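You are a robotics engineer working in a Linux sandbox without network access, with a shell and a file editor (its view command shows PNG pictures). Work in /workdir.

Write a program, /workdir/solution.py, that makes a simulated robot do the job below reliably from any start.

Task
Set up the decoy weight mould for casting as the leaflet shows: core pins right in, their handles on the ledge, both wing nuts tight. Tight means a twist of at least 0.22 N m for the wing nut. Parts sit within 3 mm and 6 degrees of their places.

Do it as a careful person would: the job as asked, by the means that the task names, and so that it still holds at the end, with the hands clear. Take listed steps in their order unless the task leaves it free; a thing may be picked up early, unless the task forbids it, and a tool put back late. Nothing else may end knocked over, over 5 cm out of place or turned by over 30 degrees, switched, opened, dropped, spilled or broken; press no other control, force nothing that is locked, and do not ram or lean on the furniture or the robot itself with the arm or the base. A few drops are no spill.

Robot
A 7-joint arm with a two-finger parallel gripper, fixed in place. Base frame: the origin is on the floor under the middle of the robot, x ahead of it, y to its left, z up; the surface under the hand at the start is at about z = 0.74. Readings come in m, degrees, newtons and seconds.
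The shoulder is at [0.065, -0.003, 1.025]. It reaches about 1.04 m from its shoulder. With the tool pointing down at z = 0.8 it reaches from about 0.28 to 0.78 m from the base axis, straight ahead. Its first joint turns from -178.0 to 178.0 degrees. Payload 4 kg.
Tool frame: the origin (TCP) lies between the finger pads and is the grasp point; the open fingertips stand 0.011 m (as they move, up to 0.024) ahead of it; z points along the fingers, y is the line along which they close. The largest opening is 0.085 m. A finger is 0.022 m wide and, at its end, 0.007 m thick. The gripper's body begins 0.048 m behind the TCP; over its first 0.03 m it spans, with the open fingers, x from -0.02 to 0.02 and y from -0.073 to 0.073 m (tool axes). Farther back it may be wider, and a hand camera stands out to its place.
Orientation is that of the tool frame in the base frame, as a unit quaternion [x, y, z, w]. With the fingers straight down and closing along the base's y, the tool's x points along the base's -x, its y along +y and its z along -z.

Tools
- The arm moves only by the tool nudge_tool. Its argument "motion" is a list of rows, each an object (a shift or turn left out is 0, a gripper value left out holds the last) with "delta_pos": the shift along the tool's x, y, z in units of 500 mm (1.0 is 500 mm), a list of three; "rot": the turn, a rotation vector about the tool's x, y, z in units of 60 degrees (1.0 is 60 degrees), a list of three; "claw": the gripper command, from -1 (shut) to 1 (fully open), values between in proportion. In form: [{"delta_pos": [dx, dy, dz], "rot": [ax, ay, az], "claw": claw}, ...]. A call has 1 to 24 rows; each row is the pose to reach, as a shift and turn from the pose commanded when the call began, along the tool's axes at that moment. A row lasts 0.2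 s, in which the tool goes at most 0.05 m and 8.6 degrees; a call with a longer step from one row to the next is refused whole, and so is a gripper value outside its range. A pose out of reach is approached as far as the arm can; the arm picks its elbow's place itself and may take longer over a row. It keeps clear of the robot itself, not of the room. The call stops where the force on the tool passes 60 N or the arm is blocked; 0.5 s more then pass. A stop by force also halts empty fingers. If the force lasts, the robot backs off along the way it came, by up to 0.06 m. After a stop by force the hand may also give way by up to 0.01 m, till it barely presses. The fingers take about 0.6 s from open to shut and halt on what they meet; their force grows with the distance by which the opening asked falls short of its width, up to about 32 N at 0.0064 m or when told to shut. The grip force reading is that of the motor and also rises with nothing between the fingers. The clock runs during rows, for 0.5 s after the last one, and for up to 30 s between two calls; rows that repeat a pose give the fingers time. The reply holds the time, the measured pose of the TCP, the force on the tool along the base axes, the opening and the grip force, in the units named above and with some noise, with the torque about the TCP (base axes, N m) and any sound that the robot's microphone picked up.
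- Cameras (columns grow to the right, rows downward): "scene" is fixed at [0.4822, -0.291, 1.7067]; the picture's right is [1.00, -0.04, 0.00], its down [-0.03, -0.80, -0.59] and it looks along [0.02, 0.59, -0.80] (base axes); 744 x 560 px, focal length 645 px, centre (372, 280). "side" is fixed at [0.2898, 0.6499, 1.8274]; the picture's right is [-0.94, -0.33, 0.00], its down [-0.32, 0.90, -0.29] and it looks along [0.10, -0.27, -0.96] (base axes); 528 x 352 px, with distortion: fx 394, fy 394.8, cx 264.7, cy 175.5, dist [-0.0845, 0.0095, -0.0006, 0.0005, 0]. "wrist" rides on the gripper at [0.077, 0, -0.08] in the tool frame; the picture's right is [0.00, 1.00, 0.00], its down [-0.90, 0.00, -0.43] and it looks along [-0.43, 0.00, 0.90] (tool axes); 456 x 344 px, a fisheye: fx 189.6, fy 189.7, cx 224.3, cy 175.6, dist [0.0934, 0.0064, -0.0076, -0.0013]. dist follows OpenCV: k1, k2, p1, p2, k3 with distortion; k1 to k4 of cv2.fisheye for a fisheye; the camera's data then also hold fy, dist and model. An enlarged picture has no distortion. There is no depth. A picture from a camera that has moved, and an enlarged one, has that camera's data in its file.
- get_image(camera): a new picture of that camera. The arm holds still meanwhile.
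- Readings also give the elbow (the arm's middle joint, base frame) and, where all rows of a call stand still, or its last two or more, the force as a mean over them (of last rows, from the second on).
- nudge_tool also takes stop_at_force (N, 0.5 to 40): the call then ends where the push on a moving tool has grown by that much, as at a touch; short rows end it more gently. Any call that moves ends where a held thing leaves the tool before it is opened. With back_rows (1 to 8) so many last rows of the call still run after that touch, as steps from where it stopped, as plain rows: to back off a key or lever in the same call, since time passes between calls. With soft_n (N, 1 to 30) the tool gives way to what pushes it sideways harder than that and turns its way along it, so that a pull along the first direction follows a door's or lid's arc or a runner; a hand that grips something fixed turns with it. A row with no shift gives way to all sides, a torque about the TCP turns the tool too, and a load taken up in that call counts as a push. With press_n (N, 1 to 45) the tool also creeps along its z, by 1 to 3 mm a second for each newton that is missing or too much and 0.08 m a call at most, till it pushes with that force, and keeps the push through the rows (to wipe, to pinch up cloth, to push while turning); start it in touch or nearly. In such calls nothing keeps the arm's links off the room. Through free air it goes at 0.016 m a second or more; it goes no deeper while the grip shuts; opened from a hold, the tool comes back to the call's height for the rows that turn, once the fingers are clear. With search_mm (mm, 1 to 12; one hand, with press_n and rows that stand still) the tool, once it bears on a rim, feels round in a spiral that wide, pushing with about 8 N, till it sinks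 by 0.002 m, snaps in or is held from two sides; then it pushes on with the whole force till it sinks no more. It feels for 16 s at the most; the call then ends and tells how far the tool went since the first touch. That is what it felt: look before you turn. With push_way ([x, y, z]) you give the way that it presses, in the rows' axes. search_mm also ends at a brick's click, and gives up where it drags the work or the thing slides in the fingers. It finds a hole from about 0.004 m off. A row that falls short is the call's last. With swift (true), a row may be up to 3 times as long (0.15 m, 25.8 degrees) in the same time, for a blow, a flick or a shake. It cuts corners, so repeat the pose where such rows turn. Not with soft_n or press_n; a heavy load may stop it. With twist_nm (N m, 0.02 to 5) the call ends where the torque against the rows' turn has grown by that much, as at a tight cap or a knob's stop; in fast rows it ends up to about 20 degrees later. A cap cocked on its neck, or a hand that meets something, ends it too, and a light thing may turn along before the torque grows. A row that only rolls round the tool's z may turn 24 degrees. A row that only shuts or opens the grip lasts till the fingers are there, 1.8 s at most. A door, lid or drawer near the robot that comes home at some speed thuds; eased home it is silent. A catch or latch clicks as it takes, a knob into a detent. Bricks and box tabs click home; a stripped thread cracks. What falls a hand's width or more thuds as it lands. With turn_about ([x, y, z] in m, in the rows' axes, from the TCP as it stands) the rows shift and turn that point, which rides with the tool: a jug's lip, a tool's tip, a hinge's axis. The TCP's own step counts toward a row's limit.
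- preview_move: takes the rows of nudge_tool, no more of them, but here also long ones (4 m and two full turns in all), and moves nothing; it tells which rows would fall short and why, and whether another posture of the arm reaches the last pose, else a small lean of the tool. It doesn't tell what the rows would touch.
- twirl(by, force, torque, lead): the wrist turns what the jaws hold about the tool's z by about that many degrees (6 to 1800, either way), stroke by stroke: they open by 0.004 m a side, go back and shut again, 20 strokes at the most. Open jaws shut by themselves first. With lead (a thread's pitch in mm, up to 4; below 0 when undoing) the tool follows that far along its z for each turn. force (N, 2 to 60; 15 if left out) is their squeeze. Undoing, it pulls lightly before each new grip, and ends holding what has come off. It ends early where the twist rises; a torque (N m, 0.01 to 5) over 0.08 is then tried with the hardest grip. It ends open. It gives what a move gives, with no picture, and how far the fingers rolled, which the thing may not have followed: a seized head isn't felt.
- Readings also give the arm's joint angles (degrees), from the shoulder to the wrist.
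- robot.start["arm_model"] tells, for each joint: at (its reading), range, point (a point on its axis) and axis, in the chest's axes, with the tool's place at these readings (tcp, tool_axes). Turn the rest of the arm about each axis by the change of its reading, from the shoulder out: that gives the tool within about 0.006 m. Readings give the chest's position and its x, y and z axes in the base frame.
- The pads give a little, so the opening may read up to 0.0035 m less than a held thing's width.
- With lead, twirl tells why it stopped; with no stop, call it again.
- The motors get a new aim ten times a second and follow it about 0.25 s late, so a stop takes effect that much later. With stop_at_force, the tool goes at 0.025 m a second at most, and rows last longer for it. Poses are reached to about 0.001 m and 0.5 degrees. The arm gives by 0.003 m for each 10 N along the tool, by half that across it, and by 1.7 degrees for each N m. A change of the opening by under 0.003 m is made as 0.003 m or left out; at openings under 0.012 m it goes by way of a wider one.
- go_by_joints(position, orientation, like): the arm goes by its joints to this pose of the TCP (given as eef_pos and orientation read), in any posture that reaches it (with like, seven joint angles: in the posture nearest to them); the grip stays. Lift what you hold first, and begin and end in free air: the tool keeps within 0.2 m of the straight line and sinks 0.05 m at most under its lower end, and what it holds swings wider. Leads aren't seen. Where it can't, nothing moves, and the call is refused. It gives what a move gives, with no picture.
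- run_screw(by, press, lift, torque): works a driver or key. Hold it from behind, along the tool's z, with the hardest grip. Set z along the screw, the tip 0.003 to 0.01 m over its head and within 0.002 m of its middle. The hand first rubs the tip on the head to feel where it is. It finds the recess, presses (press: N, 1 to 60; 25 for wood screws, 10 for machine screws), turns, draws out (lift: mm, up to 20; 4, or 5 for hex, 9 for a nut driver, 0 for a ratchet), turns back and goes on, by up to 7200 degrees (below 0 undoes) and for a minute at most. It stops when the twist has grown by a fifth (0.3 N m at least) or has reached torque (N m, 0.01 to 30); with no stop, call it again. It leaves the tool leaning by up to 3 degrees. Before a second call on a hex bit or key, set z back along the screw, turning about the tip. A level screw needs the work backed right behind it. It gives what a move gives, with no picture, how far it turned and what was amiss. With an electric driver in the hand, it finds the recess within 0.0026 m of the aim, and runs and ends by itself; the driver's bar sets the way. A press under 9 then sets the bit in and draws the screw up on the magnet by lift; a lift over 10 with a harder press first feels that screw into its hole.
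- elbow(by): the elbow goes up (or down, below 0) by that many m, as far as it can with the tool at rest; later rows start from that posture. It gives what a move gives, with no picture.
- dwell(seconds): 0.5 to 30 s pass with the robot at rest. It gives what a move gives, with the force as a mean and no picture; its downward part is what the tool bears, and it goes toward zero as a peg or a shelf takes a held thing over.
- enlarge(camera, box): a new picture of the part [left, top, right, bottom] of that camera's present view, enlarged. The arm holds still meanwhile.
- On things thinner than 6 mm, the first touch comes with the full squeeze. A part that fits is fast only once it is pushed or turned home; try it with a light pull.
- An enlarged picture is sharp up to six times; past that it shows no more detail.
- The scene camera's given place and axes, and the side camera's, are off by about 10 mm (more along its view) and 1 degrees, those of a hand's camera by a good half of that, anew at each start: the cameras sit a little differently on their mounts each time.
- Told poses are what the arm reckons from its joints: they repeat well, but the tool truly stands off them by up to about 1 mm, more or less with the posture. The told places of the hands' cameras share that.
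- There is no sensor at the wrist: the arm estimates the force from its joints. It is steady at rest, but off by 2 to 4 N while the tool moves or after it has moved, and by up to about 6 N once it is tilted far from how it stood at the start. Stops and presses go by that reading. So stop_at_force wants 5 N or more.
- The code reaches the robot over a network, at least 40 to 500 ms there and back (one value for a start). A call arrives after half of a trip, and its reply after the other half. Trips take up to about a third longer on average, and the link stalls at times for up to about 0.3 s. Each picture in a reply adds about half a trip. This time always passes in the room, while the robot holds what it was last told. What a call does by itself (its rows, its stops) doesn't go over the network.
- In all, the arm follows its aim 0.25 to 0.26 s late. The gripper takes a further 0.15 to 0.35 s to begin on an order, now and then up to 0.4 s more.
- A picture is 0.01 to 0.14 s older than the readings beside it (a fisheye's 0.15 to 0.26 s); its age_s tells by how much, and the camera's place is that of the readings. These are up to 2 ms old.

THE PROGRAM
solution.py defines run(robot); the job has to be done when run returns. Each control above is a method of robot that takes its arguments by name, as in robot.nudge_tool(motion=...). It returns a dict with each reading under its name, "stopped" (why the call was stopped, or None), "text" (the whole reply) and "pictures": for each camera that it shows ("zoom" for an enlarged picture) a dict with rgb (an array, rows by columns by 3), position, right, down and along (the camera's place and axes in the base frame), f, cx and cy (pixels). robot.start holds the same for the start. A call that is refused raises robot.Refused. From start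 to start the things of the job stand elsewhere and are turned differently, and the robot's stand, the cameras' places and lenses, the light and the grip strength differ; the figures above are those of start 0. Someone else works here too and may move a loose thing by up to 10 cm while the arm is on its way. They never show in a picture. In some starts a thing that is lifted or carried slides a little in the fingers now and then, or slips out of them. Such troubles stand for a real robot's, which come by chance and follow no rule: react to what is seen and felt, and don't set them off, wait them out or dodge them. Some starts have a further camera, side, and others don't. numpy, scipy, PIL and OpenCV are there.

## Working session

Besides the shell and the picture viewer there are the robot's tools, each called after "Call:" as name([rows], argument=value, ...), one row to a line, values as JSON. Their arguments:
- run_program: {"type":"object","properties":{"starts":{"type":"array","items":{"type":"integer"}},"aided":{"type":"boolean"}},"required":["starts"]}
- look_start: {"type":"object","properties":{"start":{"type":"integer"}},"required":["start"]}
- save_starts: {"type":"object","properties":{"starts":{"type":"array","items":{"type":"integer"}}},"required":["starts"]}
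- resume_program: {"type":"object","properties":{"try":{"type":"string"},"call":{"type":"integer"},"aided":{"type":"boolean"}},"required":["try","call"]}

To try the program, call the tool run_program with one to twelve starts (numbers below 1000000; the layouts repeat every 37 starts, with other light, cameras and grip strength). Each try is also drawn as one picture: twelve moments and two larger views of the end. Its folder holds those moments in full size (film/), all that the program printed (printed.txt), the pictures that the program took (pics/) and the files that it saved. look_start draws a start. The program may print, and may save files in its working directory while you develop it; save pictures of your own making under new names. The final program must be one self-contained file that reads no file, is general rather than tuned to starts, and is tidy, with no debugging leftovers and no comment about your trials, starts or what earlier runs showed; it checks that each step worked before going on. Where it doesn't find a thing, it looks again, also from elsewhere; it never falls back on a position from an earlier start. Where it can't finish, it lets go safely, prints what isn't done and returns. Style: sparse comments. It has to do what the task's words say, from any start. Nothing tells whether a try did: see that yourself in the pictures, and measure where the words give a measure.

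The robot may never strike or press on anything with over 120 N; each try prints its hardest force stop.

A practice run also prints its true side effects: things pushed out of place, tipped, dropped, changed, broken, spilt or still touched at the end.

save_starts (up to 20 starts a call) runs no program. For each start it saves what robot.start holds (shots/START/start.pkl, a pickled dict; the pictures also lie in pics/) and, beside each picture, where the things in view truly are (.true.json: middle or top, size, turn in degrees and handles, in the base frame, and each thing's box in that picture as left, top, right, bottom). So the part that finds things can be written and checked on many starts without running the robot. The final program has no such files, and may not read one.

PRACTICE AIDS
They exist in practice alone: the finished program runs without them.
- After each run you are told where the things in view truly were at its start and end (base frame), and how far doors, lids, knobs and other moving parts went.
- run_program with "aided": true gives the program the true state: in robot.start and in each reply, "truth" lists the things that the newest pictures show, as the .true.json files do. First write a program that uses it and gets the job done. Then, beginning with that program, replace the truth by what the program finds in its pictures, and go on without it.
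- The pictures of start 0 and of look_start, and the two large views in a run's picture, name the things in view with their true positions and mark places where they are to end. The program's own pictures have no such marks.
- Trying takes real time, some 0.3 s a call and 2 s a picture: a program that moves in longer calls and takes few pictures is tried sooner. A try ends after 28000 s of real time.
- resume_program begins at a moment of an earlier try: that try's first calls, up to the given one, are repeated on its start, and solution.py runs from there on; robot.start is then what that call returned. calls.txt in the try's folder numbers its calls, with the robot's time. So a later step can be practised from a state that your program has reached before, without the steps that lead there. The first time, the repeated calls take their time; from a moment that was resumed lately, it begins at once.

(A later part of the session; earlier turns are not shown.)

```bash
cd /workdir && cat src/a_head.py src/c_things.py
```

```text
"""Sets up the decoy weight mould: guide pins, core pins, top, collars, wing nuts, pouring cups."""
import itertools
from collections import namedtuple

import cv2
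import numpy as np
from scipy.optimize import least_squares
from scipy.spatial.transform import Rotation

EX, EY, EZ = np.eye(3)
PAIR = np.array([-1.0, 1.0])
DEG = np.pi / 180

# Robot, in m. Hand measures are in the tool frame.
SHOULDER, BODY = np.array([0.06, 0.0, 1.025]), (-0.08, 0.0)
UPPER_ARM, FOREARM, HAND = 0.4208, 0.3143, 0.3095
REACH, STRAIN = 0.730, 0.742
OPEN = 0.085
CAM_AT = np.array([0.077, 0.0, -0.08])
CAM_AXES = Rotation.from_matrix([[0, -0.9027, -0.4304], [1, 0, 0], [0, -0.4304, 0.9027]]).as_matrix()
BENCH = 0.74

# Mould, from the middle of the lower half's face: x along it, y away from the ledge.
FACE = 0.026
PIN_HOLES = np.array([[-0.070, 0.014, 0], [0.070, -0.014, 0]])
STUDS = np.array([[-0.092, 0, 0], [0.092, 0, 0]])
STUD_TOP = 0.038
CAVITIES = np.outer([-0.048, -0.016, 0.016, 0.048], EX)
TOP_THICK = 0.022
PITCH = 0.00125

# The twist of a tight nut, 0.22 N m, plus the noise of a reading.
FIRM = 0.22 + 0.1

# Scores of a match by colours and edges, out of 2.
DOUBTFUL, CERTAIN, LENIENCE = 1.15, 1.35, 0.12


class Trouble(Exception):
    pass


def wrap(angle, period=2 * np.pi):
    return (angle + period / 2) % period - period / 2


def unit(v):
    return v / max(np.linalg.norm(v), 1e-12)


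def turn(vector):
    return Rotation.from_rotvec(vector).as_matrix()


def rotvec(R):
    return Rotation.from_matrix(R).as_rotvec()


def heading(angle):
    return np.array([np.cos(angle), np.sin(angle), 0.0])


def bearing(v):
    return np.arctan2(v[1], v[0])


def apart(a, b):
    return np.hypot(a[0] - b[0], a[1] - b[1])


def lattice(xs, ys, zs):
    return np.array(list(itertools.product(xs, ys, zs)), float)


def swing(a, b):
    """The smallest rotation vector that takes direction a to direction b."""
    axis = np.cross(a, b)
    return unit(axis) * np.arctan2(np.linalg.norm(axis), np.dot(a, b))


class Pose:
    def __init__(self, p, R=None):
        self.p = np.array(p, float)
        self.R = np.eye(3) if R is None else R

    def __call__(self, points):
        return np.asarray(points) @ self.R.T + self.p

    def __mul__(self, other):
        return Pose(self(other.p), self.R @ other.R)

    def inv(self):
        return Pose(-self.p @ self.R, self.R.T)

    def local(self, points):
        return (np.asarray(points) - self.p) @ self.R

    def shifted(self, by):
        return Pose(self.p + by, self.R)

    def nudged(self, x):
        return Pose(self.p + x[:3], turn(x[3:6]) @ self.R)


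def between(a, b, share):
    return a.nudged(np.r_[b.p - a.p, rotvec(b.R @ a.R.T)] * share)


def angle_between(a, b):
    return np.linalg.norm(rotvec(b.R @ a.R.T))


def flat(p, yaw=0.0):
    return Pose(p, turn(yaw * EZ))


def downward(yaw, lean=(0, 0, 0)):
    """Tool axes with the fingers down and the camera's side towards yaw, then leant."""
    return turn(np.array(lean, float)) @ turn(yaw * EZ) @ np.diag([1.0, -1.0, -1.0])
class Solid:
    """A box, or with taper a cone's stump about z, whose radius grows by that much for each m of height."""

    def __init__(self, pose, half, taper=None):
        self.pose, self.half, self.taper = pose, np.array(half), taper

    def at(self, pose):
        return Solid(pose * self.pose, self.half, self.taper)

    def distance(self, points):
        q = self.pose.local(points)
        d = np.abs(q) - self.half
        if self.taper is not None:
            radius = self.half[0] + self.taper * q[..., 2].clip(*self.half[2] * PAIR)
            d[..., 0], d[..., 1] = np.hypot(q[..., 0], q[..., 1]) - radius, -1
        return np.linalg.norm(np.maximum(d, 0), axis=-1) + np.minimum(d.max(-1), 0)

    def balls(self):
        """Spheres (x, y, z, radius) that fill it."""
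        r = max(self.half.min(), 0.0025)
        steps = [np.linspace(r - h, h - r, int(2 * (h - r) / r + 1.9)) if h > r else [0] for h in self.half]
        centres = self.pose(lattice(*steps))
        return np.c_[centres, np.full(len(centres), 1.15 * r)]

    def corners(self, margin):
        x, y, z = self.half + margin
        if self.taper is None:
            return self.pose(lattice(x * PAIR, y * PAIR, z * PAIR))
        return self.pose(circles(*[(x + self.taper * h, h) for h in z * PAIR], n=12)[:, :3])

    def flanks(self, eye, n=8):
        """The two straight edges that a round solid shows to the eye."""
        e = self.pose.local(eye)
        cosine = (self.half[0] + self.taper * e[2]) / max(np.hypot(*e[:2]), 1e-6)
        if abs(cosine) > 0.9:
            return np.zeros((0, 6))
        ends = [[(self.half[0] + self.taper * z) * heading(bearing(e) + a) + z * EZ for z in self.half[2] * PAIR]
                for a in np.arccos(cosine) * PAIR]
        return placed(np.vstack([segment(a, b, n) for a, b in ends]), self.pose)


def box(x, y, z0, z1, at=(0, 0)):
    return Solid(Pose([*at, (z0 + z1) / 2]), [x, y, (z1 - z0) / 2])


def cone(r0, r1, z0, z1, at=(0, 0)):
    return Solid(Pose([*at, (z0 + z1) / 2]), [(r0 + r1) / 2, (r0 + r1) / 2, (z1 - z0) / 2], (r1 - r0) / (z1 - z0))


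def circles(*sizes, n=24):
    return np.vstack([arc(z * EZ, r, n) for r, z in sizes])


def polyline(corners, step):
    return np.vstack([segment(a, b, int(np.linalg.norm(np.subtract(b, a)) / step) + 1)
                      for a, b in zip(corners, corners[1:])])


def frame(x, y, z, step):
    return polyline([[x, y, z], [-x, y, z], [-x, -y, z], [x, -y, z], [x, y, z]], step)


def unhidden(edges, eye, solids):
    """The edges that no solid hides from the eye."""
    way = eye - edges[:, :3]
    way /= np.linalg.norm(way, axis=1, keepdims=True)
    rays = edges[:, None, :3] + way[:, None] * np.geomspace(0.001, 0.07, 22)[:, None]
    free = np.ones(len(edges), bool)
    for solid in solids:
        free[free] = solid.distance(rays[free]).min(1) > -0.0002
    return edges[free]


def lying(height, tilt=90, axis=EY):
    return Pose(height * EZ, turn(tilt * DEG * axis))


# A way that a thing can lie: its pose over the bench, the turn in degrees after which it looks alike, and the
# marks that it shows, as (colour, points).
Rest = namedtuple('Rest', 'pose period marks')
# Where the fingers take a thing, its width there, and how far the fingertips pass that point.
Hold = namedtuple('Hold', 'point width past')


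class Thing:
    """A thing on the bench. Its origin lies under its middle as it stands upright.

    places: where its kind goes on the mould, turned by any multiple of spin. entry: how far above its place it
    first meets the mould. sure: the share of its outline that must lie on edges for it to count as seen.
    size: its rough radius. area: what it covers from above. roll: the hand's best roll when fitting it.
    play: how far from its place it may be seen. stood: its pose over the bench when let go to stand it up.
    """
    name, colour, count, solids, rests, rims = '', 'steel', 0, [], [], np.zeros((0, 6))
    round, axis, size, height, roll, most_lean, play = True, 0, 0.0, 0.0, 0.0, np.pi, 0.003
    stood = lying(0, 0)

    def __init__(self, pose, rest=0, score=0.0):
        self.pose, self.rest, self.score = pose, rest, score
        self.share, self.done = 0.0, False

    def shape(self):
        return [solid.at(self.pose) for solid in self.solids]

    def middle(self):
        return self.pose(self.height / 2 * EZ)

    def outline(self, eye):
        flanks = [solid.flanks(eye) for solid in self.solids if solid.taper is not None]
        return unhidden(np.vstack([self.rims] + flanks), eye, self.solids)

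    def caught(self, width):
        return -0.0045 < width - self.hold.width < 0.002

    @property
    def glints(self):
        """Whether streaks of light drown its edges."""
        return isinstance(self, Pin) and self.rest > 0


class Pin(Thing):
    name, count = 'guide pin', 2
    size, height, area, sure = 0.005, 0.032, 0.0003, 0.32
    places, spin, entry = PIN_HOLES - 0.016 * EZ, 15, 0.016
    hold = Hold(0.025 * EZ, 0.0098, 0.006)
    solids = [cone(0.0049, 0.0049, 0.0012, 0.0308)]
    rims = circles((0.0037, 0.032), (0.0049, 0.0308), (0.0049, 0.0012), (0.0037, 0))
    rests = [
        Rest(lying(0, 0), 0, [('grey', circles((0.0022, 0.032), n=6)), ('-grey', circles((0.008, 0.032), n=12))]),
        Rest(lying(0.0049), 180, [('grey', segment([-0.0049, 0, 0.003], [-0.0049, 0, 0.029], 10)),
                                  ('-grey', lattice([0], [0], [-0.009, -0.007, -0.005, 0.037, 0.039, 0.041])),
                                  ('-grey', lattice([0], 0.009 * PAIR, np.linspace(0.0032, 0.0288, 5)))])]


class Core(Thing):
    name, count, colour, round, axis = 'core pin', 4, 'red', False, 1
    size, height, area, sure, play = 0.02, 0.016, 0.00055, 0.45, 0.002
    places, spin, entry = CAVITIES + [0, -0.0447, -0.008], 360, 0.008
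    hold = Hold(0.008 * EZ, 0.016, 0.005)
    solids = [box(0.008, 0.018, 0.002, 0.014), box(0.006, 0.016, 0, 0.016),
              cone(0.0025, 0.0025, 0.018, 0.073).at(lying(0.008, -90, EX))]
    rims = np.vstack([frame(0.006, 0.016, 0.016, 0.003)] + [frame(0.008, 0.018, z, 0.003) for z in (0.014, 0.002)])
    rests = [Rest(lying(0, 0), 360, [('red', frame(0.005, 0.015, 0.015, 0.005)),
                                     ('-red', frame(0.013, 0.023, 0.01, 0.008)),
                                     ('steel', segment([0, 0.024, 0.009], [0, 0.068, 0.009]))])]


class Top(Thing):
    name, count, round, most_lean = 'mould top', 1, False, 25 * DEG
    size, height, area, sure = 0.06, TOP_THICK, 0.01, 0.45
    places, spin, entry = np.zeros((1, 3)), 180, STUD_TOP
    hold = Hold(0.017 * EZ, 0.052, 0.006)
    solids = [box(0.105, 0.026, 0, TOP_THICK)]
    rims = np.vstack([frame(0.1046, 0.0257, TOP_THICK, 0.006)]
                     + [arc(hole + TOP_THICK * EZ, r, 20) for holes, r in
                        ((PIN_HOLES, 0.0053), (STUDS, 0.0047), (CAVITIES, 0.0062)) for hole in holes])
    rests = [Rest(lying(0, 0), 180, [('grey', frame(0.101, 0.022, TOP_THICK, 0.015)),
                                     ('-grey', frame(0.11, 0.031, TOP_THICK, 0.015))])]


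class Collar(Thing):
    name, count, colour = 'brass collar', 2, 'brass'
    size, height, area, sure = 0.011, 0.008, 0.00035, 0.32
    places, spin, entry = STUDS + TOP_THICK * EZ, 15, STUD_TOP - TOP_THICK
    hold = Hold(0.004 * EZ, 0.022, 0.003)
    solids = [cone(0.011, 0.011, 0.0004, 0.0076)]
    rims = circles((0.0052, 0.008), (0.0108, 0.0078), (0.011, 0.0004), n=32)
    rests = [Rest(lying(0, 0), 0, [('brass', circles((0.0082, 0.008), n=12)),
                                   ('-brass', circles((0.016, 0.005), n=12))])]


class Nut(Thing):
    name, count, round, roll, most_lean = 'wing nut', 2, False, 80 * DEG, 9 * DEG
    size, height, area, sure = 0.018, 0.02, 0.00035, 0.36
    places, spin, entry = STUDS + 0.03 * EZ, 15, STUD_TOP - 0.03
    hub, tips = Hold(0.006 * EZ, 0.016, 0.0045), Hold(0.014 * EZ, 0.039, 0.005)
    stood = lying(0.009, 16, EX)
    solids = [cone(0.0085, 0.007, 0, 0.012), box(0.0155, 0.002, 0.006, 0.0115)] + [
        box(0.003, 0.001, 0.013, 0.019, (x, 0)) for x in 0.0165 * PAIR]
    wing = [(0.008, 0.0037), (0.0155, 0.0065), (0.0196, 0.014), (0.0183, 0.0193), (0.014, 0.02), (0.0075, 0.0123)]
    rims = circles((0.007, 0.012), (0.00425, 0.012), (0.0085, 0))
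    flank = [('steel', lattice(0.002 * PAIR, [0.007], [0.003, 0.0065, 0.01])),
             ('steel', np.vstack([lattice(x * PAIR, [0.002], [z])
                                  for x, z in ((0.011, 0.009), (0.015, 0.012), (0.016, 0.017))])),
             ('-steel', lattice([-0.005, 0, 0.005], [0.002], [0.019])),
             ('-steel', lattice([-0.018, -0.013, 0.013, 0.018], [0], [-0.001]))]
    rests = [
        Rest(lying(0, 0), 180, [
            ('steel', circles((0.0056, 0.012), n=10)),
            ('-steel', circles((0.0015, 0.012), n=3)),
            ('-steel', np.vstack([arc(0.012 * EZ, 0.012, 4, a, a + 2) for a in (0.57, 3.71)])),
            ('steel', lattice([-0.017, -0.015, 0.015, 0.017], [0], [0.0197]))]),
        Rest(lying(0.0084, 97, EX), 360, flank), Rest(lying(0.0123, 122, EX), 360, flank)]

    @property
    def hold(self):
        return self.tips if self.rest else self.hub

    def caught(self, width):
        # Squeezed by its wing tips, it tends to roll till the fingers meet its hub.
        return self.hub.width - 0.0045 < width < self.hold.width + 0.002

    def outline(self, eye):
        wings = [polyline([[s * r, y, z] for r, z in self.wing[first:]], 0.002) for s in PAIR
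                 for y, first in ((np.sign(eye[1]) * 0.0019, 0), (-np.sign(eye[1]) * 0.0017, 2))]
        return np.vstack([Thing.outline(self, eye), unhidden(np.vstack(wings), eye, self.solids[:1])])


class Cup(Thing):
    name, count, colour = 'pouring cup', 4, 'copper'
    size, height, area, sure = 0.013, 0.03, 0.0006, 0.38
    places, spin, entry = CAVITIES + 0.0135 * EZ, 15, 0.0085
    hold = Hold(0.024 * EZ, 0.0255, 0.007)
    solids = [cone(0.0058, 0.0058, 0, 0.008), cone(0.011, 0.0131, 0.008, 0.03)]
    rims = circles((0.0131, 0.03), (0.0111, 0.03), (0.011, 0.008), (0.0058, 0), n=32)
    flank = [('copper', lattice([0], [-0.008, 0, 0.008], [0.011, 0.019, 0.027])),
             ('copper', segment([0, -0.005, 0.002], [0, 0.005, 0.002], 3)),
             ('-copper', lattice([0], 0.012 * PAIR, [0, 0.002])),
             ('-copper', lattice([0], 0.017 * PAIR, [0.0133, 0.02, 0.0267]))]
    rests = [
        Rest(lying(0, 0), 0, [('copper', circles((0.005, 0.03), (0.0105, 0.03), n=12)),
                              ('-copper', circles((0.017, 0.027), n=16))]),
        Rest(lying(0.0103, 84.5), 360, flank), Rest(lying(0.008, 75.5), 360, flank)]


class Block(Thing):
    name, count, round = 'pin block', 1, False
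    size, height, sure = 0.06, 0.013, 0.3
    solids = [box(0.1, 0.0425, 0, 0.013)]
    rims = frame(0.1, 0.0425, 0.013, 0.006)
    rests = [Rest(lying(0, 0), 180, [('pale', frame(0.096, 0.038, 0.013, 0.015)),
                                     ('-pale', frame(0.105, 0.047, 0.013, 0.015))])]


class Stray(Thing):
    """A thing that lies awry, known only by the patch that it covers; the fingers close across yaw."""
    round = False

    def __init__(self, kind, patch, yaw):
        middle = flat(patch.mean(0), yaw)
        x, y, _ = middle.local(patch).T
        low, high = np.percentile(y[np.abs(x) < 0.012], (1, 99))
        super().__init__(middle * Pose([0, (low + high) / 2, -0.008]))
        length = 0.075 if kind is Core else np.abs(x).max()
        self.kind, self.name, self.hold = kind, kind.name, Hold(0.008 * EZ, high - low, 0.007)
        self.solids = [box(length, max(np.abs(y).max(), 0.01), -0.3 * length, 0.02)]

    def caught(self, width):
        return width > 0.003


class Base(Thing):
    """The mould's lower half; its origin is the middle of its face."""
    solids = [box(0.13, 0.0565, -FACE, -0.018, (0, -0.0155)), box(0.105, 0.026, -0.018, 0),
              box(0.066, 0.0195, -0.018, -0.008, (0, -0.0465))]
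    solids += [cone(0.004, 0.004, 0, STUD_TOP, stud[:2]) for stud in STUDS]
    rims = np.vstack([arc(hole, 0.0051, 24) for hole in PIN_HOLES] + [arc(s + STUD_TOP * EZ, 0.003, 16) for s in STUDS]
                     + [arc([x, y, -0.0165], 0.00435, 12) for x in 0.119 * PAIR for y in (-0.061, 0.033)]
                     + [arc(c, r, 8, -1.1, 1.1, 0.017) for c in CAVITIES for r in 0.011 * PAIR])

    def outline(self, eye):
        edges = [self.rims]
        for s in PAIR:
            if s * eye[0] < 0.09:
                edges += [segment([s * 0.1046, -0.023, 0], [s * 0.1046, 0.023, 0], 10),
                          segment([s * 0.13, -0.068, -0.0194], [s * 0.13, 0.037, -0.0194], 10)]
            if s * eye[1] < 0.015:
                edges += [segment([-0.1, s * 0.0257, 0], [0.1, s * 0.0257, 0], 30)]
        return np.vstack(edges)


class Leaflet(Thing):
    """Its origin is the middle of its foot."""
    half, slant = 0.21, 0.297 * np.array([0, np.sin(30 * DEG), np.cos(30 * DEG)])
    solids = [Solid(Pose(slant / 2, turn(-30 * DEG * EX)) * Pose([0, 0.03, 0]), [0.215, 0.034, 0.152]),
              box(0.215, 0.11, -0.005, 0.005, (0, 0.11))]


KINDS = Top, Block, Core, Cup, Collar, Nut, Pin
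```

```bash
cd /workdir && cat src/h_hand.py
```

```text
LEANS = np.array([0, 4, -4, 8, -8, 13, -13, 18, -18, 24, -22, 30, 37, 44, 52]) * DEG

# Ways to slide the mould top: held by its near end, hooked by its far side, or swung inward by shut fingers behind
# its near end. axis: the top's axis along which it is drawn. touch: where the fingertips meet it, along that axis and
# towards its near end. steps: how it may shift and turn in one row.
Slide = namedtuple('Slide', 'axis touch width cost steps')
CURVES = 0, 0.04, -0.04, 0.08, -0.08
HELD = Slide(0, (-0.075, 0), 0.07, 0, [(0.01 * heading(a), curve) for curve in CURVES for a in (0, 0.6, -0.6)])
HOOKED = Slide(1, (0.026, 0), 0.08, 0.1, [(0.01 * EX, curve) for curve in CURVES])
SWUNG = Slide(1, (0.032, 0.08), 0, 0.5, [(0.0047 * EX, 0.067)])


def centred(hold, thing):
    """A thing's pose in the tool once the fingers have drawn it to their middle and squared it."""
    point = hold(thing.hold.point)
    if thing.round:
        axis = hold.R[:, 2]
        R = turn(swing(axis, unit(axis * [1, 0, 1]))) @ hold.R
    else:
        across = max(hold.R.T[:2], key=lambda axis: abs(axis[1]))
        R = turn(swing(across, np.sign(across[1]) * EY)) @ hold.R
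    return Pose(point * [1, 0, 1] - R @ thing.hold.point, R)


class Handler(Cell):
    """Picks things up and sets them down."""

    def grips(self, thing, lean):
        """Tool poses that hold the thing where it lies, leant about the closing line with the camera upward."""
        point, width, past = thing.hold
        point, upright = thing.pose(point), abs(thing.pose.R[2, 2]) > 0.8
        if thing.round and upright:
            yaws = np.arange(0, 360, 15) * DEG
        else:
            yaws = bearing(thing.pose.R[:, thing.axis if upright else 2]) + np.array([0, np.pi])
        side = -0.0066 * np.clip(lean / (25 * DEG), -1, 1) * upright
        low = max(point[2] - past, self.level(point, thing) + 0.001)
        anchor = np.array([*point[:2], low + (0.011 - abs(side)) * abs(np.sin(lean))])
        axes = [downward(yaw) @ turn(lean * EY) for yaw in yaws]
        return [Pose(anchor - R @ [side, 0, fingertip(width)], R) for R in axes]

    def ranked(self, poses, thing, slack, rise, roll=0.0):
        """The poses that the hand can come down to from that high, opened by slack, as (cost, index)."""
        width = thing.hold.width
        usable = [i for i, pose in enumerate(poses) if abs(attitude(pose)[1]) < 155 * DEG
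                  and all(reachable(pose.shifted(z * EZ), REACH - 0.004) for z in (0, rise))
                  and not (isinstance(thing, Top) and strain(pose) > self.most_strain)]
        if not usable:
            return []
        balls, solids = np.vstack([hand_balls(width), hand_balls(width + slack)]), self.solids(thing)
        gaps = np.min([clearance([poses[i].shifted(z * EZ) for i in usable], balls, solids, self.bench - 0.006)
                       for z in np.linspace(0, rise, 4)], 0)
        lowest = clearance([poses[i] for i in usable], balls[balls[:, 3] > 0.01], [], self.bench)
        return sorted((0.002 / gap + 0.2 * (attitude(poses[i])[1] - roll) ** 2, i)
                      for i, gap in zip(usable, np.minimum(gaps, lowest - 0.004)) if gap > 0.0005)

    def plan(self, thing, goals, rise, roll=0.0, most_lean=np.pi):
        """A grip that suits both the thing as it lies and one of the goals: the grip, its slack and the goal."""
        for lean in LEANS[np.abs(LEANS) <= most_lean]:
            grips = self.grips(thing, lean)
            for slack in (0.018, 0.011, 0.006):
                options = []
                for cost, i in self.ranked(grips, thing, slack, 0.04)[:1 if len(grips) > 2 else 2]:
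                    inside = thing.pose.inv() * grips[i]
                    places = self.ranked([goal * inside for goal in goals], thing, 0.005, rise, roll)
                    options += [(cost + more, i, j) for more, j in places[:1]]
                if options:
                    cost, i, j = min(options)
                    dbg('plan', thing.name, 'lean', lean / DEG, 'slack', slack, 'cost', cost)  #DBG
                    return grips[i], slack, goals[j]
        return None

    def bare_spots(self, thing, avoid=(), ring=(0, 0.67)):
        """A few bare spots of the bench, best first, in that ring round the shoulder and clear of the points."""
        here = thing.middle()
        gaps = clearance([Pose(p) for p in self.spots], np.array([[0, 0, 0.01, 0]]), self.solids(thing))
        costs = [apart(p, here) + apart(p, self.base.pose.p) - 4 * min(gap, 0.09) + abs(apart(p, SHOULDER) - 0.55)
                 for p, gap in zip(self.spots, gaps)]
        spots = []
        for p in self.spots[np.argsort(costs)]:
            if (ring[0] < apart(p, SHOULDER) < ring[1] and all(apart(p, q) > 0.07 for q in spots)
                    and all(apart(p, q) > 0.15 for q in avoid)):
                spots.append(p)
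        return spots[:12]

    def resting_places(self, thing, spot, rest):
        pose = thing.stood if thing.rest and not rest else thing.rests[rest].pose
        out = bearing(spot - SHOULDER) - bearing(pose.R[:, 2 if rest else thing.axis])
        yaws = (-70, 70, -35, 35) if rest else range(0, 360, 15) if thing.round or thing.rest else (0, -40, 40, -80, 80)
        goals = [flat(spot, out + yaw * DEG) * pose for yaw in yaws]
        balls = np.vstack([solid.balls() for solid in thing.solids])
        return [goal for goal, gap in zip(goals, clearance(goals, balls, self.solids(thing))) if gap > 0.015]

    def shift(self, thing, above, avoid=()):
        """Brings the thing to a bare spot, upright if it can, where it is easier to take. False if there is no way."""
        most_lean = 31 * DEG if isinstance(thing, Nut) and thing.rest else np.pi
        for rest, ring in ((0, (0.55, 0.7)), (1, (0.4, 0.57))) if thing.rest else ((0, (0, 0.67)),):
            for spot in self.bare_spots(thing, avoid, ring):
                goals = self.resting_places(thing, spot, rest)
                plan = self.plan(thing, goals, 0.03, 0, most_lean) if goals else None
                if plan is not None:
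                    if self.pick(thing, above, *plan[:2]):
                        self.set_down(plan[2])
                        thing.rest = rest
                    return True
        return False

    def set_down(self, goal, deeper=0.002):
        tool = goal * self.inside.inv()
        self.travel(tool.shifted(0.017 * EZ))
        deeper = min(deeper, clearance([tool], hand_balls(self.arm.width), [], self.bench)[0])
        for force in (6, 12):
            down = self.arm.line(tool.shifted(-deeper * EZ), 0.003, stop_at_force=force)
            self.keep()
            if down or self.arm.pose.p[2] < tool.p[2] + 0.002:
                break
        self.let_go()

    def lower_here(self):
        self.arm.rise(-0.15, 0.004, stop_at_force=6)
        self.let_go()

    def put_back(self):
        """Sets the held thing down on a bare spot, tilted as it hangs, to be looked for again."""
        arm, thing = self.arm, self.held
        thing.pose = arm.pose * self.inside
        balls = np.vstack([solid.balls() for solid in thing.solids])
        for spot in self.bare_spots(thing):
            goals = [flat(spot, yaw * DEG) * Pose([0, 0, 0], thing.pose.R) for yaw in range(0, 360, 15)]
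            goals = [goal.shifted(-clearance([goal], balls, [], self.bench) * EZ) for goal in goals]
            goals = [goal for goal, gap in zip(goals, clearance(goals, balls, self.solids())) if gap > 0.015]
            ranks = self.ranked([goal * self.inside.inv() for goal in goals], thing, 0.005, 0.03)
            if ranks:
                self.set_down(goals[ranks[0][1]], 0.05)
                break
        else:
            self.lower_here()
        self.forget(thing)
        self.lost = getattr(thing, 'kind', type(thing)), thing.middle()

    def seen(self, view, thing):
        """The thing's edges, in the base frame, that the view shows."""
        edges = placed(thing.outline(thing.pose.local(view.cam.p)), thing.pose)
        edges = edges[view.inside(view.px(edges[:, :3]), 3)]
        cover = fingers(view.tool, self.arm.width) + self.solids(thing)
        if self.held not in (None, thing):
            cover += self.held.shape()
        return unhidden(edges, view.cam.p, cover)

    def close_in(self, thing, above, pose, width):
        """Goes to the pose and fixes the thing's place from there and the view above. False if it has been moved."""
        self.travel(pose, width)
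        view = self.arm.look(thing.middle(), max(0.035, 1.9 * thing.size))
        shapes = [placed(self.seen(v, thing), thing.pose.inv()) for v in (above, view)]
        turning = 0.03 if thing.rests[thing.rest].period else 0
        start, share = snap(view, lambda eye: shapes[1], thing.pose, [0.001, 0.001, 0, 0, 0, turning], 0.004)
        x, both = fit_edges([above, view], lambda x: [placed(s, thing.pose.nudged(x)) for s in shapes],
                            [0.001, 0.001, 0.002, 0, 0, turning], (10, 8, 6, 4, 3, 2))
        dbg('standoff', view.n, thing.name, 'snap', np.round((start.p - thing.pose.p) * 1e3, 2), share, 'both', np.round(x * 1e3, 2), both, _truth(self, thing))  #DBG
        if share > 0.2:
            thing.pose = thing.pose.nudged(x)
        return share > 0.2 or thing.glints

    def pick(self, thing, above, grip, slack):
        """Takes the thing, which the view above shows. False if it is no longer there or isn't caught."""
        relative = thing.pose.inv() * grip
        return (self.close_in(thing, above, grip.shifted(0.04 * EZ), max(thing.hold.width + slack, 0.045))
                and self.take(thing, thing.pose * relative, slack, 0.02))

    def take(self, thing, grip, slack, lift):
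        """Comes down from above the grip, shuts the fingers and lifts. False if the thing doesn't come along."""
        arm, width = self.arm, thing.hold.width + slack
        arm.set_claw(width)
        arm.line(grip.shifted(max(lift, 0.022) * EZ), rest=2)
        if arm.line(grip, 0.006, rest=1, stop_at_force=8) or isinstance(thing, Stray):
            low, self.inside = arm.pose, centred(arm.pose.inv() * thing.pose, thing)
            arm.grip(0)
            dbg('gripped', arm.width, 'off', np.round(grip.local(arm.pose.p) * 1e3, 2))  #DBG
            if thing.caught(arm.width):
                self.held, self.squeezed = thing, arm.width
                arm.rise(lift, 0.005, loaded=True, stop_at_force=20)
                self.keep()
                if arm.pose.p[2] > low.p[2] + lift - 0.006:
                    return True
                self.held, self.most_strain = None, self.most_strain - 0.01 * isinstance(thing, Top)
                arm.line(low, 0.006, loaded=True)
            arm.grip(width)
        arm.rise(0.04, loaded=True)
        return False

    def gather(self, kind, patch):
        """Takes what covers the patch, however it lies, and lays it on a bare spot."""
        self.lost = kind, patch.mean(0)
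        options = []
        for yaw, rise in itertools.product(np.arange(0, 180, 10) * DEG, np.arange(0, 0.03, 0.004)):
            stray = Stray(kind, patch + rise * EZ, yaw)
            for lean, slack in itertools.product(LEANS[::2], (0.02, 0.012, 0.007)):
                cost = stray.hold.width + rise + 0.02 * abs(lean) - 0.4 * slack + 0.003 * self.dice.random()
                if stray.hold.width + slack < OPEN:
                    options.append((cost, stray, lean, slack))
        for _, stray, lean, slack in sorted(options, key=lambda option: option[0]):
            grips = self.grips(stray, lean)
            for _, i in self.ranked(grips, stray, slack, 0.05):
                dbg('gather', kind.name, 'width', stray.hold.width, 'z', stray.pose.p[2] - self.bench, 'lean', lean / DEG, 'slack', slack)  #DBG
                self.travel(grips[i].shifted(0.05 * EZ), stray.hold.width + slack)
                if self.take(stray, grips[i], slack, 0.05):
                    self.put_back()
                return
        raise Trouble(f'a {kind.name} lies where the fingers have no room')

    def examine(self, kind, point, lenience=0.0):
        """Looks at the point from close above. Gives the view, and a thing that rests squarely there or a patch."""
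        half, reach = max(0.075, 2.2 * kind.size), max(0.03, 1.5 * kind.size)
        for old in self.loose(kind):
            if apart(old.middle(), point) < 0.012:
                self.forget(old)
        view = self.view(point, max(0.18, 1.6 * half), half)
        if view is None:
            return None, None, None
        for thing in self.scan(view, point, half):
            if isinstance(thing, kind) and apart(thing.middle(), point) < reach:
                if thing.score > CERTAIN + 0.05 - lenience and thing.share > kind.sure - lenience:
                    return view, thing, None
                self.forget(thing)
        return view, None, self.patch(kind, view, point, reach)

    def search(self, kind, near):
        """Looks from the point outward till all things of the kind are known. Gives the patch of one that lies awry."""
        near = np.array([*near[:2], self.bench])
        around = sorted(self.stations(), key=lambda point: apart(point, near))
        for point in [near, None] + around:
            on_mould = point is None
            point = self.base.pose.p if on_mould else point
            view = self.overview() if on_mould else self.view(point, 0.25 if point is near else 0.3, 0.15)
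            if view is None:
                continue
            leads = [t.middle() for t in self.scan(view, point, 0.15) if isinstance(t, kind) and t.score <= CERTAIN]
            before = self.before if on_mould else None
            patch = None if self.enough(kind) else self.patch(kind, view, point, 0.25, before)
            if patch is not None and on_mould and kind.colour == 'steel':
                return patch
            for lead in leads + ([] if patch is None else [patch.mean(0)]):
                patch = None if self.enough(kind) else self.examine(kind, lead, 0.03)[2]
                if patch is not None:
                    return patch
            if self.enough(kind):
                break
        return None

    def retrieve(self):
        """Finds the thing that was lost, and brings it onto the bench if it lies anywhere else."""
        for attempt in range(4):
            kind, near = self.lost
            patch = self.search(kind, near)
            if patch is None:
                break
            self.gather(kind, patch)
        if not self.loose(kind):
            raise Trouble(f'a {kind.name} was not found')
        self.lost = None

    def find(self, kind, near):
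        """A loose thing of the kind, freshly seen from close above, and that view."""
        for attempt in range(6):
            if self.loose(kind):
                guess = min(self.loose(kind), key=lambda t: apart(t.middle(), near) - min(t.score, CERTAIN) * 5)
                view, thing, patch = self.examine(kind, guess.middle(), 0.03 * attempt)
                if thing is not None:
                    return thing, view
                if patch is not None:
                    self.gather(kind, patch)
                elif guess.score < CERTAIN and self.loose(kind):
                    continue
                near = guess.middle()
            self.lost = self.lost or (kind, near)
            near = self.lost[1]
            self.retrieve()
        raise Trouble(f'a {kind.name} could not be made out')

    def in_hand(self):
        """Looks how the held thing sits, and takes over a slide. False if it can't be made out."""
        arm, thing = self.arm, self.held
        thing.pose = arm.pose * self.inside
        view = arm.look(thing.middle(), max(0.028, 1.9 * thing.size))
        pivot = Pose(self.inside(thing.hold.point))
        edges = placed(self.seen(view, thing), (view.tool * pivot).inv())
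        sigma, fits = [0.002, 0.0005, 0.002, 0.01, 0.06, 0.01], []
        for slid in (0, 0.002, -0.002, 0.004, -0.004, 0.007, -0.008):
            start = pivot.shifted(slid * EZ)
            x, share = fit_edges([view], lambda x: [placed(edges, view.tool * start.nudged(x))], sigma,
                                 (6, 4, 3, 2) if slid else (12, 10, 8, 6, 4, 3, 2))
            fits.append((share - 0.08 * bool(slid), x + slid * np.eye(6)[2]))
        share, x = max(fits, key=lambda fit: fit[0])
        dbg('in hand', view.n, thing.name, np.round(x[:3] * 1e3, 2), np.round(x[3:] / DEG, 1), share, _truth(self, thing))  #DBG
        dbg_mark(view, placed(edges, view.tool * pivot.nudged(x)))  #DBG
        if np.linalg.norm(x[:3]) > 0.0016 or abs(x[4]) * max(thing.size, 0.015) > 0.001:
            self.inside = pivot.nudged(x * [1, 0, 1, 0, 1, 0]) * pivot.inv() * self.inside
        thing.pose = arm.pose * self.inside
        return share > thing.sure - 0.06 - 0.025 * self.setbacks

    def let_go(self):
        arm, thing = self.arm, self.held
        thing.pose, self.held = arm.pose * self.inside, None
        arm.grip(max(arm.width, thing.hold.width) + 0.005)
        arm.rise(0.04, loaded=True)

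    def slides(self, top, style):
        """Paths along which the top can be slid in that style: lists of its and the tool's pose."""
        axis, out = top.pose.R[:, style.axis], top.pose.p - SHOULDER
        start = flat(top.pose.p, bearing(axis * (axis @ out)))
        near, hook = np.copysign(1, -start.R[:, 1] @ out), style is not HELD

        def tool(pose, lean):
            point = pose([style.touch[0], near * style.touch[1], 0.006])
            yaw = bearing(point - SHOULDER if style is SWUNG else pose.R[:, 0])
            R = downward(yaw) @ turn(lean * EY)
            point += hook * (TOP_THICK - 0.006) * np.tan(lean) * heading(yaw)
            return Pose(point - R @ [-0.011, 0, fingertip(style.width if hook else Top.hold.width)], R)

        def least(pose, leans):
            beyond = pose.R @ [0.012, 0, 0.05]
            return next((a for a in leans if reachable(tool(pose, a).shifted(beyond), REACH - 0.004)), None)

        first = least(start, np.arange(8, 60, 2) * DEG)
        for shift, angle in style.steps:
            pose, lean, path = start, first, []
            while lean is not None and len(path) < (13 if style is SWUNG else 23):
                path.append((pose * start.inv() * top.pose, tool(pose, lean)))
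                pose = pose * flat(-shift, near * angle)
                lean = least(pose, [max(lean - 2 * DEG * hook, 8 * DEG), lean])
            yield path

    def draw_nearer(self, top, above):
        """Slides the top to where it can be lifted. Gives the thing that is in the way, if any, and that way."""
        def excess(grip):
            return max(np.linalg.norm(wrist_of(grip) - SHOULDER) - 0.71, strain(grip) - self.most_strain + 0.015, 0)

        def awkward(pose):
            leans = np.arange(0, 25, 6) * DEG
            return min(lean + 30 * excess(grip) for lean in leans for grip in self.grips(Top(pose), lean))

        arm, options = self.arm, []
        for style in (HELD, HOOKED, SWUNG):
            for path in filter(None, self.slides(top, style)):
                poses, tools = zip(*path)
                gaps = {thing: np.minimum(clearance(poses, top.solids[0].balls(), thing.shape()),
                                          clearance(tools, hand_balls(style.width), thing.shape()))
                        for thing in self.things if thing is not top}
                for n in range(3, len(path) + 1, 2):
                    blocker = min(gaps, key=lambda thing: gaps[thing][1:n].min())
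                    gap = gaps[blocker][1:n].min()
                    blocked = gap < min(0.01, max(gaps[blocker][0], 0.003))
                    if blocked and (blocker.done or isinstance(blocker, Block)):
                        break
                    cost = awkward(poses[n - 1]) + 0.015 * n + blocked + style.cost + 0.002 / max(gap, 0.01)
                    options.append((cost, poses[:n], tools[:n], style, blocker if blocked else None))
        if not options:
            raise Trouble('the mould top is out of reach')
        cost, poses, tools, style, blocker = min(options, key=lambda option: option[0])
        dbg('draw', cost, len(poses), style.touch, blocker and blocker.name)  #DBG
        if blocker is not None:
            return blocker, [pose.p for pose in poses]
        far = 0 if style is HELD else -np.sign(top.pose.local(SHOULDER)[1])
        behind = tools[0].shifted(0.012 * far * top.pose.R[:, 1])
        if self.close_in(top, above, behind.shifted(0.05 * EZ), style.width):
            fix = top.pose * poses[0].inv()
            if arm.line(fix * behind, 0.006, stop_at_force=8):
                arm.grip(0 if style is HELD else style.width)
                arm.rows([fix * tool for tool in tools], stop_at_force=25)
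                top.pose = arm.pose * tools[-1].inv() * poses[-1]
                arm.grip(style.width)
                arm.line(arm.pose.shifted(0.006 * far * top.pose.R[:, 1]), loaded=True)
            arm.rise(0.05, 0.02, loaded=True)
        return None, []
```

```bash
cd /workdir && cat src/i_job.py; cat dev/t_lying3.py; cat /tmp/rs.py
```

```text
def leant(pose, pivot):
    """The pose, leant about the pivot towards the robot as little as the arm needs."""
    axis = np.cross(heading(bearing(pivot - SHOULDER)), EZ)
    options = [Pose(pivot, turn(lean * DEG * axis)) * pose.shifted(-pivot) for lean in np.arange(0, 12, 0.25)]
    return next((option for option in options if reachable(option, REACH - 0.003)), options[-1])


class Job(Handler):
    """The leaflet's steps."""

    def __init__(self, robot):
        super().__init__(robot)
        self.steps = [(kind, i) for kind in (Pin, Core, Top, Collar, Nut, Cup) for i in range(kind.count)]
        self.fitted = {}

    def to_do(self):
        return [step for step in self.steps if step not in self.fitted]

    def make_way(self, thing, view):
        """Brings a thing that can't be taken as it lies to where it can."""
        if isinstance(thing, Top) and apart(thing.middle(), SHOULDER) > 0.7:
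            blocker, way = self.draw_nearer(thing, view)
            if blocker is not None:
                self.move_aside(*self.find(type(blocker), blocker.middle()), way)
        else:
            self.move_aside(thing, view)

    def move_aside(self, thing, view, avoid=()):
        """Moves the thing by its proper grip; else a loose neighbour that is in the way; else the thing by any grip."""
        if self.shift(thing, view, avoid):
            return
        middle = thing.middle()
        gaps = {other: min(solid.distance(middle) for solid in other.shape()) for other in self.things
                if not other.done and other is not thing and not isinstance(other, Block)}
        for other in sorted(gaps, key=gaps.get)[:1]:
            if gaps[other] < thing.size + 0.04 and self.shift(*self.find(type(other), other.middle()), [middle]):
                return
        patch = view.hit(np.argwhere(view.covered(thing.shape(), 0))[::5, ::-1], middle[2])
        patch[:, 2] = self.level(middle, thing) + 0.008
        self.forget(thing)
        self.gather(type(thing), patch)
        self.retrieve()

    def fetch(self, kind, goals, near):
        """Takes a thing of the kind in such a way that it can be brought to one of the goals; gives that goal."""
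        for attempt in range(8):
            thing, view = self.find(kind, near)
            plan = None if thing.rest else self.plan(thing, goals, kind.entry + 0.008, kind.roll, kind.most_lean)
            if plan is None:
                self.make_way(thing, view)
            elif self.pick(thing, view, *plan[:2]):
                return plan[2]
            near = thing.middle()
        raise Trouble(f'a {kind.name} could not be taken')

    def sight(self, view, point, but=None):
        """How far the mould stands off its reckoned place near the point, as the view shows it."""
        parts = [thing for thing in self.things if thing.done and thing not in (self.leaflet, but)]
        edges = np.vstack([self.seen(view, thing) for thing in parts])
        if len(edges) < 10:
            return np.zeros(3)
        here = Pose(point)
        edges = placed(edges, here.inv())
        sigma = [0.001] * 3 + [0.002] * 3
        x, share = fit_edges([view], lambda x: [placed(edges, here.nudged(x))], sigma, (5, 4, 3, 2, 2))
        dbg('sight', view.n, np.round(x * 1e3, 2), share)  #DBG
        dbg_mark(view, placed(edges, here.nudged(x)))  #DBG
        return x[:3]

    def aim(self, goal):
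        """Gives the tool's pose with the held thing home, from a look at it and one at the mould."""
        if not self.in_hand():
            raise Trouble(f'a {self.held.name} sits askew in the fingers')
        view = self.arm.look((goal.p + self.base.pose.p) / 2, 0.11)
        tool = goal.shifted(self.sight(view, goal.p)) * self.inside.inv()
        room = clearance([tool], hand_balls(self.arm.width), self.solids())[0]
        if room < -0.002 or not reachable(tool, REACH + 0.004):
            raise Trouble(f'a {self.held.name} slid too far in the fingers')
        return tool

    def insert(self, goal):
        """Lowers the held thing into its place, feeling for it if need be, and lets go. Gives the tool's pose there."""
        arm, thing = self.arm, self.held
        for attempt in range(3):
            tool = self.aim(goal)
            # A core pin comes down short of its place, so that its handle clears the mould's edge.
            short = tool.shifted(-(0.003 + 0.001 * attempt) * goal.R[:, 1]) if isinstance(thing, Core) else tool
            arm.line(short.shifted((thing.entry + 0.003) * EZ), 0.002, rest=1)
            heights = np.linspace(thing.entry + 0.001, 0.002, int(thing.entry / 0.002) + 1)
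            down = [short.shifted(z * EZ) for z in heights] + [tool.shifted(z * EZ) for z in (0.002, 0.0005, -0.001)]
            arm.rows(down, stop_at_force=7)
            self.keep()
            gap = (arm.pose.p - tool.p)[2]
            dbg('down', np.round(goal.local((arm.pose * self.inside).p) * 1e3, 2), gap)  #DBG
            search = thing.round and attempt > 0 and gap > thing.entry - 0.003
            if search:
                arm.rows([arm.aim] * 4, True, press_n=8, search_mm=1 + 2 * attempt, push_way=(-arm.pose.R[2]).tolist())
            if search or 0.0015 < gap < thing.entry - 0.003:
                arm.rise(tool.p[2] - arm.pose.p[2] - 0.008, 0.002, stop_at_force=18)
            self.keep()
            if (arm.pose.p - tool.p)[2] < 0.0018 and apart(arm.pose.p, tool.p) < (0.006 if search else 0.0025):
                grip = arm.pose
                self.let_go()
                return grip
            arm.line(tool.shifted((thing.entry + 0.007) * EZ), 0.005, loaded=True)
            self.keep()
        raise Trouble(f'a {thing.name} would not go in')

    def start_thread(self, goal):
        """Sets the held nut on its stud and turns it till it holds against a light pull; gives the stud's place."""
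        arm = self.arm
        for attempt in range(3):
            tool = self.aim(goal)
            stud = (tool * self.inside).p
            arm.line(tool.shifted((Nut.entry + 0.003) * EZ), 0.002, rest=1)
            arm.line(tool, 0.002, stop_at_force=6)
            self.keep()
            dbg('on stud', np.round(goal.local((arm.pose * self.inside).p) * 1e3, 2))  #DBG
            start, pivot = arm.pose, stud + Nut.entry * EZ
            angles = np.arange(0, min(attitude(start)[1] + 95 * DEG, np.pi), 7.5 * DEG)
            arm.rows([leant(flat(pivot, -a) * start.shifted(-pivot), pivot) for a in angles],
                     press_n=6 + 3 * attempt, push_way=(-start.R[2]).tolist())
            low = arm.pose.p[2]
            arm.rise(0.006, 0.001, stop_at_force=12)
            self.keep()
            dbg('pull', arm.pose.p[2] - low, 'sank', start.p[2] - low)  #DBG
            if arm.pose.p[2] - low < 0.002:
                return stud
            arm.rise(0.005)
            arm.line(tool.shifted((Nut.entry + 0.007) * EZ))
            self.keep()
        raise Trouble('a wing nut would not take the thread')

    def tighten(self, stud):
        """Runs the nut down by half turns till the torque shows that it is tight."""
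        arm, nut = self.arm, self.held
        self.held, nut.pose = None, Pose(stud)
        out, high, idle, careful = bearing(stud - SHOULDER), Nut.entry - 0.0006, [], False
        point, width, past = nut.hold
        upright = Pose(stud + (point[2] - past + fingertip(width)) * EZ, downward(out))
        home = leant(upright.shifted(high * EZ), stud + (high + 0.003) * EZ).shifted(-high * EZ)

        def at(roll):
            return Pose(home.p + high * EZ, home.R @ turn(-roll * EZ))

        def rolled():
            return -bearing(home.R.T @ arm.pose.R[:, 0])

        def sweep(end):
            return [at(roll) for roll in np.linspace(rolled(), end, int(abs(end - rolled()) / (15 * DEG)) + 2)]

        arm.grip(0.054)
        arm.line(at(rolled()), 0.003, loaded=True)
        for stroke in range(24):
            if stroke:
                arm.grip(0.054)
            first = wrap(rolled() - 30 * DEG, np.pi) + 30 * DEG
            arm.rows(sweep(first), loaded=True)
            if np.linalg.norm(arm.pose.p - at(first).p) > 0.0012:
                arm.line(at(first), rest=1)
            idle.append(arm.twist)
            arm.aim = arm.pose
            arm.grip(0)
            if arm.width < 0.008:
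                raise Trouble('a wing nut is not on its stud')
            twists, firm = [0.0], False
            while rolled() > -(126 if firm else 86) * DEG:
                roll = rolled()
                step = 2.5 * DEG if firm else 15 * DEG if careful or high < 0.0014 else roll + np.pi / 2
                pause = [at(roll - step)] if step < 0.3 else []
                stopped = not arm.rows(sweep(roll - step) + pause, loaded=True, twist_nm=0.7)
                high = max(high - PITCH * (roll - rolled()) / (2 * np.pi), 0.0)
                careful = careful or stopped
                twists.append(arm.twist - np.mean(idle))
                firm = max(twists[-2:]) > FIRM
                dbg('twist', arm.twist, np.mean(idle), 'high', high, 'stroke', stroke, np.round(twists[-6:], 2), 3) if firm or stopped else 0  #DBG
                if min(twists[-6:]) > FIRM or min(twists[-3:]) > FIRM and np.mean(twists[-3:]) > FIRM + 0.1:
                    nut.pose = flat(stud, bearing(arm.pose.R[:, 0]))
                    arm.grip(0.045)
                    arm.rise(0.04, loaded=True)
                    arm.raise_elbow()
                    return
        raise Trouble('a wing nut would not get tight')

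    def shows(self, view, thing):
        """Whether the view shows the thing in its place on the mould."""
        goal = thing.pose.shifted(self.sight(view, thing.pose.p, thing))
        edges = placed(self.seen(view, thing), thing.pose.inv())
        sigma = [0.001, 0.001, 0.0005, 0, 0, 0 if thing.round else 0.05]
        pose, share = max(fit_pose([view], lambda eye: edges, goal, sigma, (14, 10, 8, 6, 4, 3, 2)),
                          snap(view, lambda eye: edges, goal, sigma, 0.0025), key=lambda fit: fit[1])
        off = goal.inv() * pose
        dbg('confirm', view.n, thing.name, 0, np.round(off.p * 1e3, 2), share, round(bearing(off.R[:, 0]) / DEG, 1), np.round(thing.pose.local(pose.p) * 1e3, 1), _truth(self, thing))  #DBG
        return share > thing.sure and np.linalg.norm(off.p) < thing.play and angle_between(goal, pose) < 3 * DEG

    def confirm(self, thing):
        """Looks for the thing in its place, from where the hand is and, if need be, from above."""
        half = max(0.035, 1.9 * thing.size)
        if self.shows(self.arm.look(thing.pose.p, half), thing):
            return True
        view = self.view(thing.pose(thing.height * EZ), max(0.17, 1.6 * half), half)
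        return view is not None and self.shows(view, thing)

    def fit(self, kind, index):
        goals = [self.base.pose * flat(kind.places[index], a * DEG) for a in range(0, 360, kind.spin)]
        goal = self.fetch(kind, goals, goals[0].p)
        thing = self.held
        self.travel((goal * self.inside.inv()).shifted((kind.entry + 0.007) * EZ))
        dbg_state(self)  #DBG
        if kind is Nut:
            self.tighten(self.start_thread(goal))
        else:
            grip = self.insert(goal)
            thing.pose = goal
            if not self.confirm(thing):
                self.travel(grip.shifted(0.05 * EZ), thing.hold.width + 0.006)
                if not self.take(thing, grip, 0.006, kind.entry + 0.01):
                    self.forget(thing)
                    self.lost = kind, goal.p
                raise Trouble(f'a {kind.name} is not seen in its place')
        thing.done = True
        self.fitted[kind, index] = thing

    def review(self):
        """Looks over the mould, and strikes off what lies open to view but is no longer in its place."""
        self.before = self.overview()
        for (kind, index), thing in list(self.fitted.items()):
            cover = {Pin: (Top, 0), Core: (Top, 0), Top: (Collar, 0), Collar: (Nut, index), Nut: (Nut, index)}.get(kind)
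            if cover not in self.fitted and not self.confirm(thing):
                del self.fitted[kind, index]
                self.forget(thing)
                self.lost = kind, thing.middle()
                raise Trouble(f'a {kind.name} has left its place')

    def advance(self):
        """Clears up after any mishap, then takes the next step. False once there is none."""
        if self.held is not None:
            self.put_back()
        if self.lost is not None:
            self.retrieve()
        if self.setbacks or not self.to_do() or self.to_do()[0][0].colour == 'steel':
            self.review()
        for step in self.to_do()[:1]:
            self.fit(*step)
            return True
        return False

    def finish(self):
        if self.base is None:
            self.find_mould()
            self.survey()
        for _ in range(45):
            dbg_state(self)  #DBG
            try:
                if not self.advance():
                    return
                self.setbacks = 0
            except (Trouble, self.arm.robot.Refused) as trouble:
                dbg('TROUBLE', trouble)  #DBG
                self.setbacks += 1
                if self.setbacks > 5:
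                    raise
        raise Trouble('too much went wrong')

    def withdraw(self):
        """Sets down whatever is still held and lifts the hand clear."""
        try:
            if self.held is not None:
                self.put_back()
        except (Trouble, self.arm.robot.Refused):
            if self.held is not None:
                self.lower_here()
        self.arm.line(within_reach(self.arm.pose.shifted(0.1 * EZ)), 0.03)


def run(robot):
    job = Job(robot)
    try:
        job.finish()
        print('The mould is set up.')
    except (Trouble, robot.Refused) as trouble:
        left = [kind.name for kind, i in job.to_do()]
        print(f'Stopped, as {trouble}. Not fitted: {", ".join(left)}.')
    job.withdraw()
from t_lying import *
kind={'nut':Nut,'pin':Pin,'cup':Cup}[sys.argv[1]]; ims=[]; labels=[]; G={}
for a in sys.argv[2:]:
    r,ns=a.split('/'); G[r]=grey_of(r)
    for n in map(int,ns.split(',')):
        v=loadv(r,n); maps=colours(v,G[r]); p=v.d['point']
        T=[t for k in range(1,len(kind.rests)) for t in spot(v,maps,kind,k,BENCH,p,.03)]
        for t in T: rate(t,v,maps)
        t=max(T,key=lambda t:t.score) if T else None
        m=t.middle() if t else p
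        c=v.px(m); s=int(.028*v.f/np.linalg.norm(v.cam.p-m)); Z=170/(2*s)
        M=np.c_[np.eye(2)*Z,85-c*Z]; im=cv2.warpAffine(v.rgb,M,(170,170),flags=cv2.INTER_CUBIC); raw=im.copy()
        if t:
            print(r,n,t.rest,np.round(t.parts,2),[round(float(v.sample(maps[c],v.px(t.pose(P[:,:3]))).mean()),2) for c,P in kind.rests[t.rest].marks])
            for col,P in kind.rests[t.rest].marks:
                for u in v.px(t.pose(P[:,:3]))*Z+M[:,2]: cv2.circle(im,tuple(np.round(u).astype(int)),2,(255,0,0) if col[0]=='-' else (0,255,0),-1)
            for u in v.px(t.pose(t.outline(t.pose.local(v.cam.p))[:,:3]))*Z+M[:,2]: cv2.circle(im,tuple(np.round(u).astype(int)),1,(0,120,255),-1)
        st=np.repeat((255*cv2.warpAffine(maps[kind.colour],M,(170,170)))[...,None],3,2).astype(np.uint8)
        ims.append(np.hstack([raw,im,st])); labels.append(f'{r} {n}')
mont.mont(ims,'/workdir/m1.png',3,510,labels=labels)
import sys; sys.path.insert(0,'/workdir/dev')
from t_lying import *
import re
def true_grey(r):
    L=[l for l in open(rundir(r)+'/say.txt') if 'base view' in l]
    v=loadv(r,len(L)); p=np.array(eval(L[-1].split('] ')[-1]))
    sc,pose=spot_base(v,p,.16,.002,np.arange(0,360,3)*DEG)
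    return np.median(v.sample(tones(v),v.px(pose(frame(0.1,0.021,0,0.01)[:,:3]))),0)
for r,ns in (('34:228',(17,20,22,24,26,28)),('34:229',(46,68))):
  g=true_grey(r); print(g,grey_of(r))
  for n in ns:
    v=loadv(r,n); maps=colours(v,g); p=v.d['point']; out=[]
    for k in (0,1):
        T=[t for t in spot(v,maps,Pin,k,BENCH,p,1.4*v.d['half']) if apart(t.middle(),p)<.035]
        for t in T: rate(t,v,maps)
        out.append([np.round(t.parts,2).tolist() for t in T])
    print(r,n,out)
```

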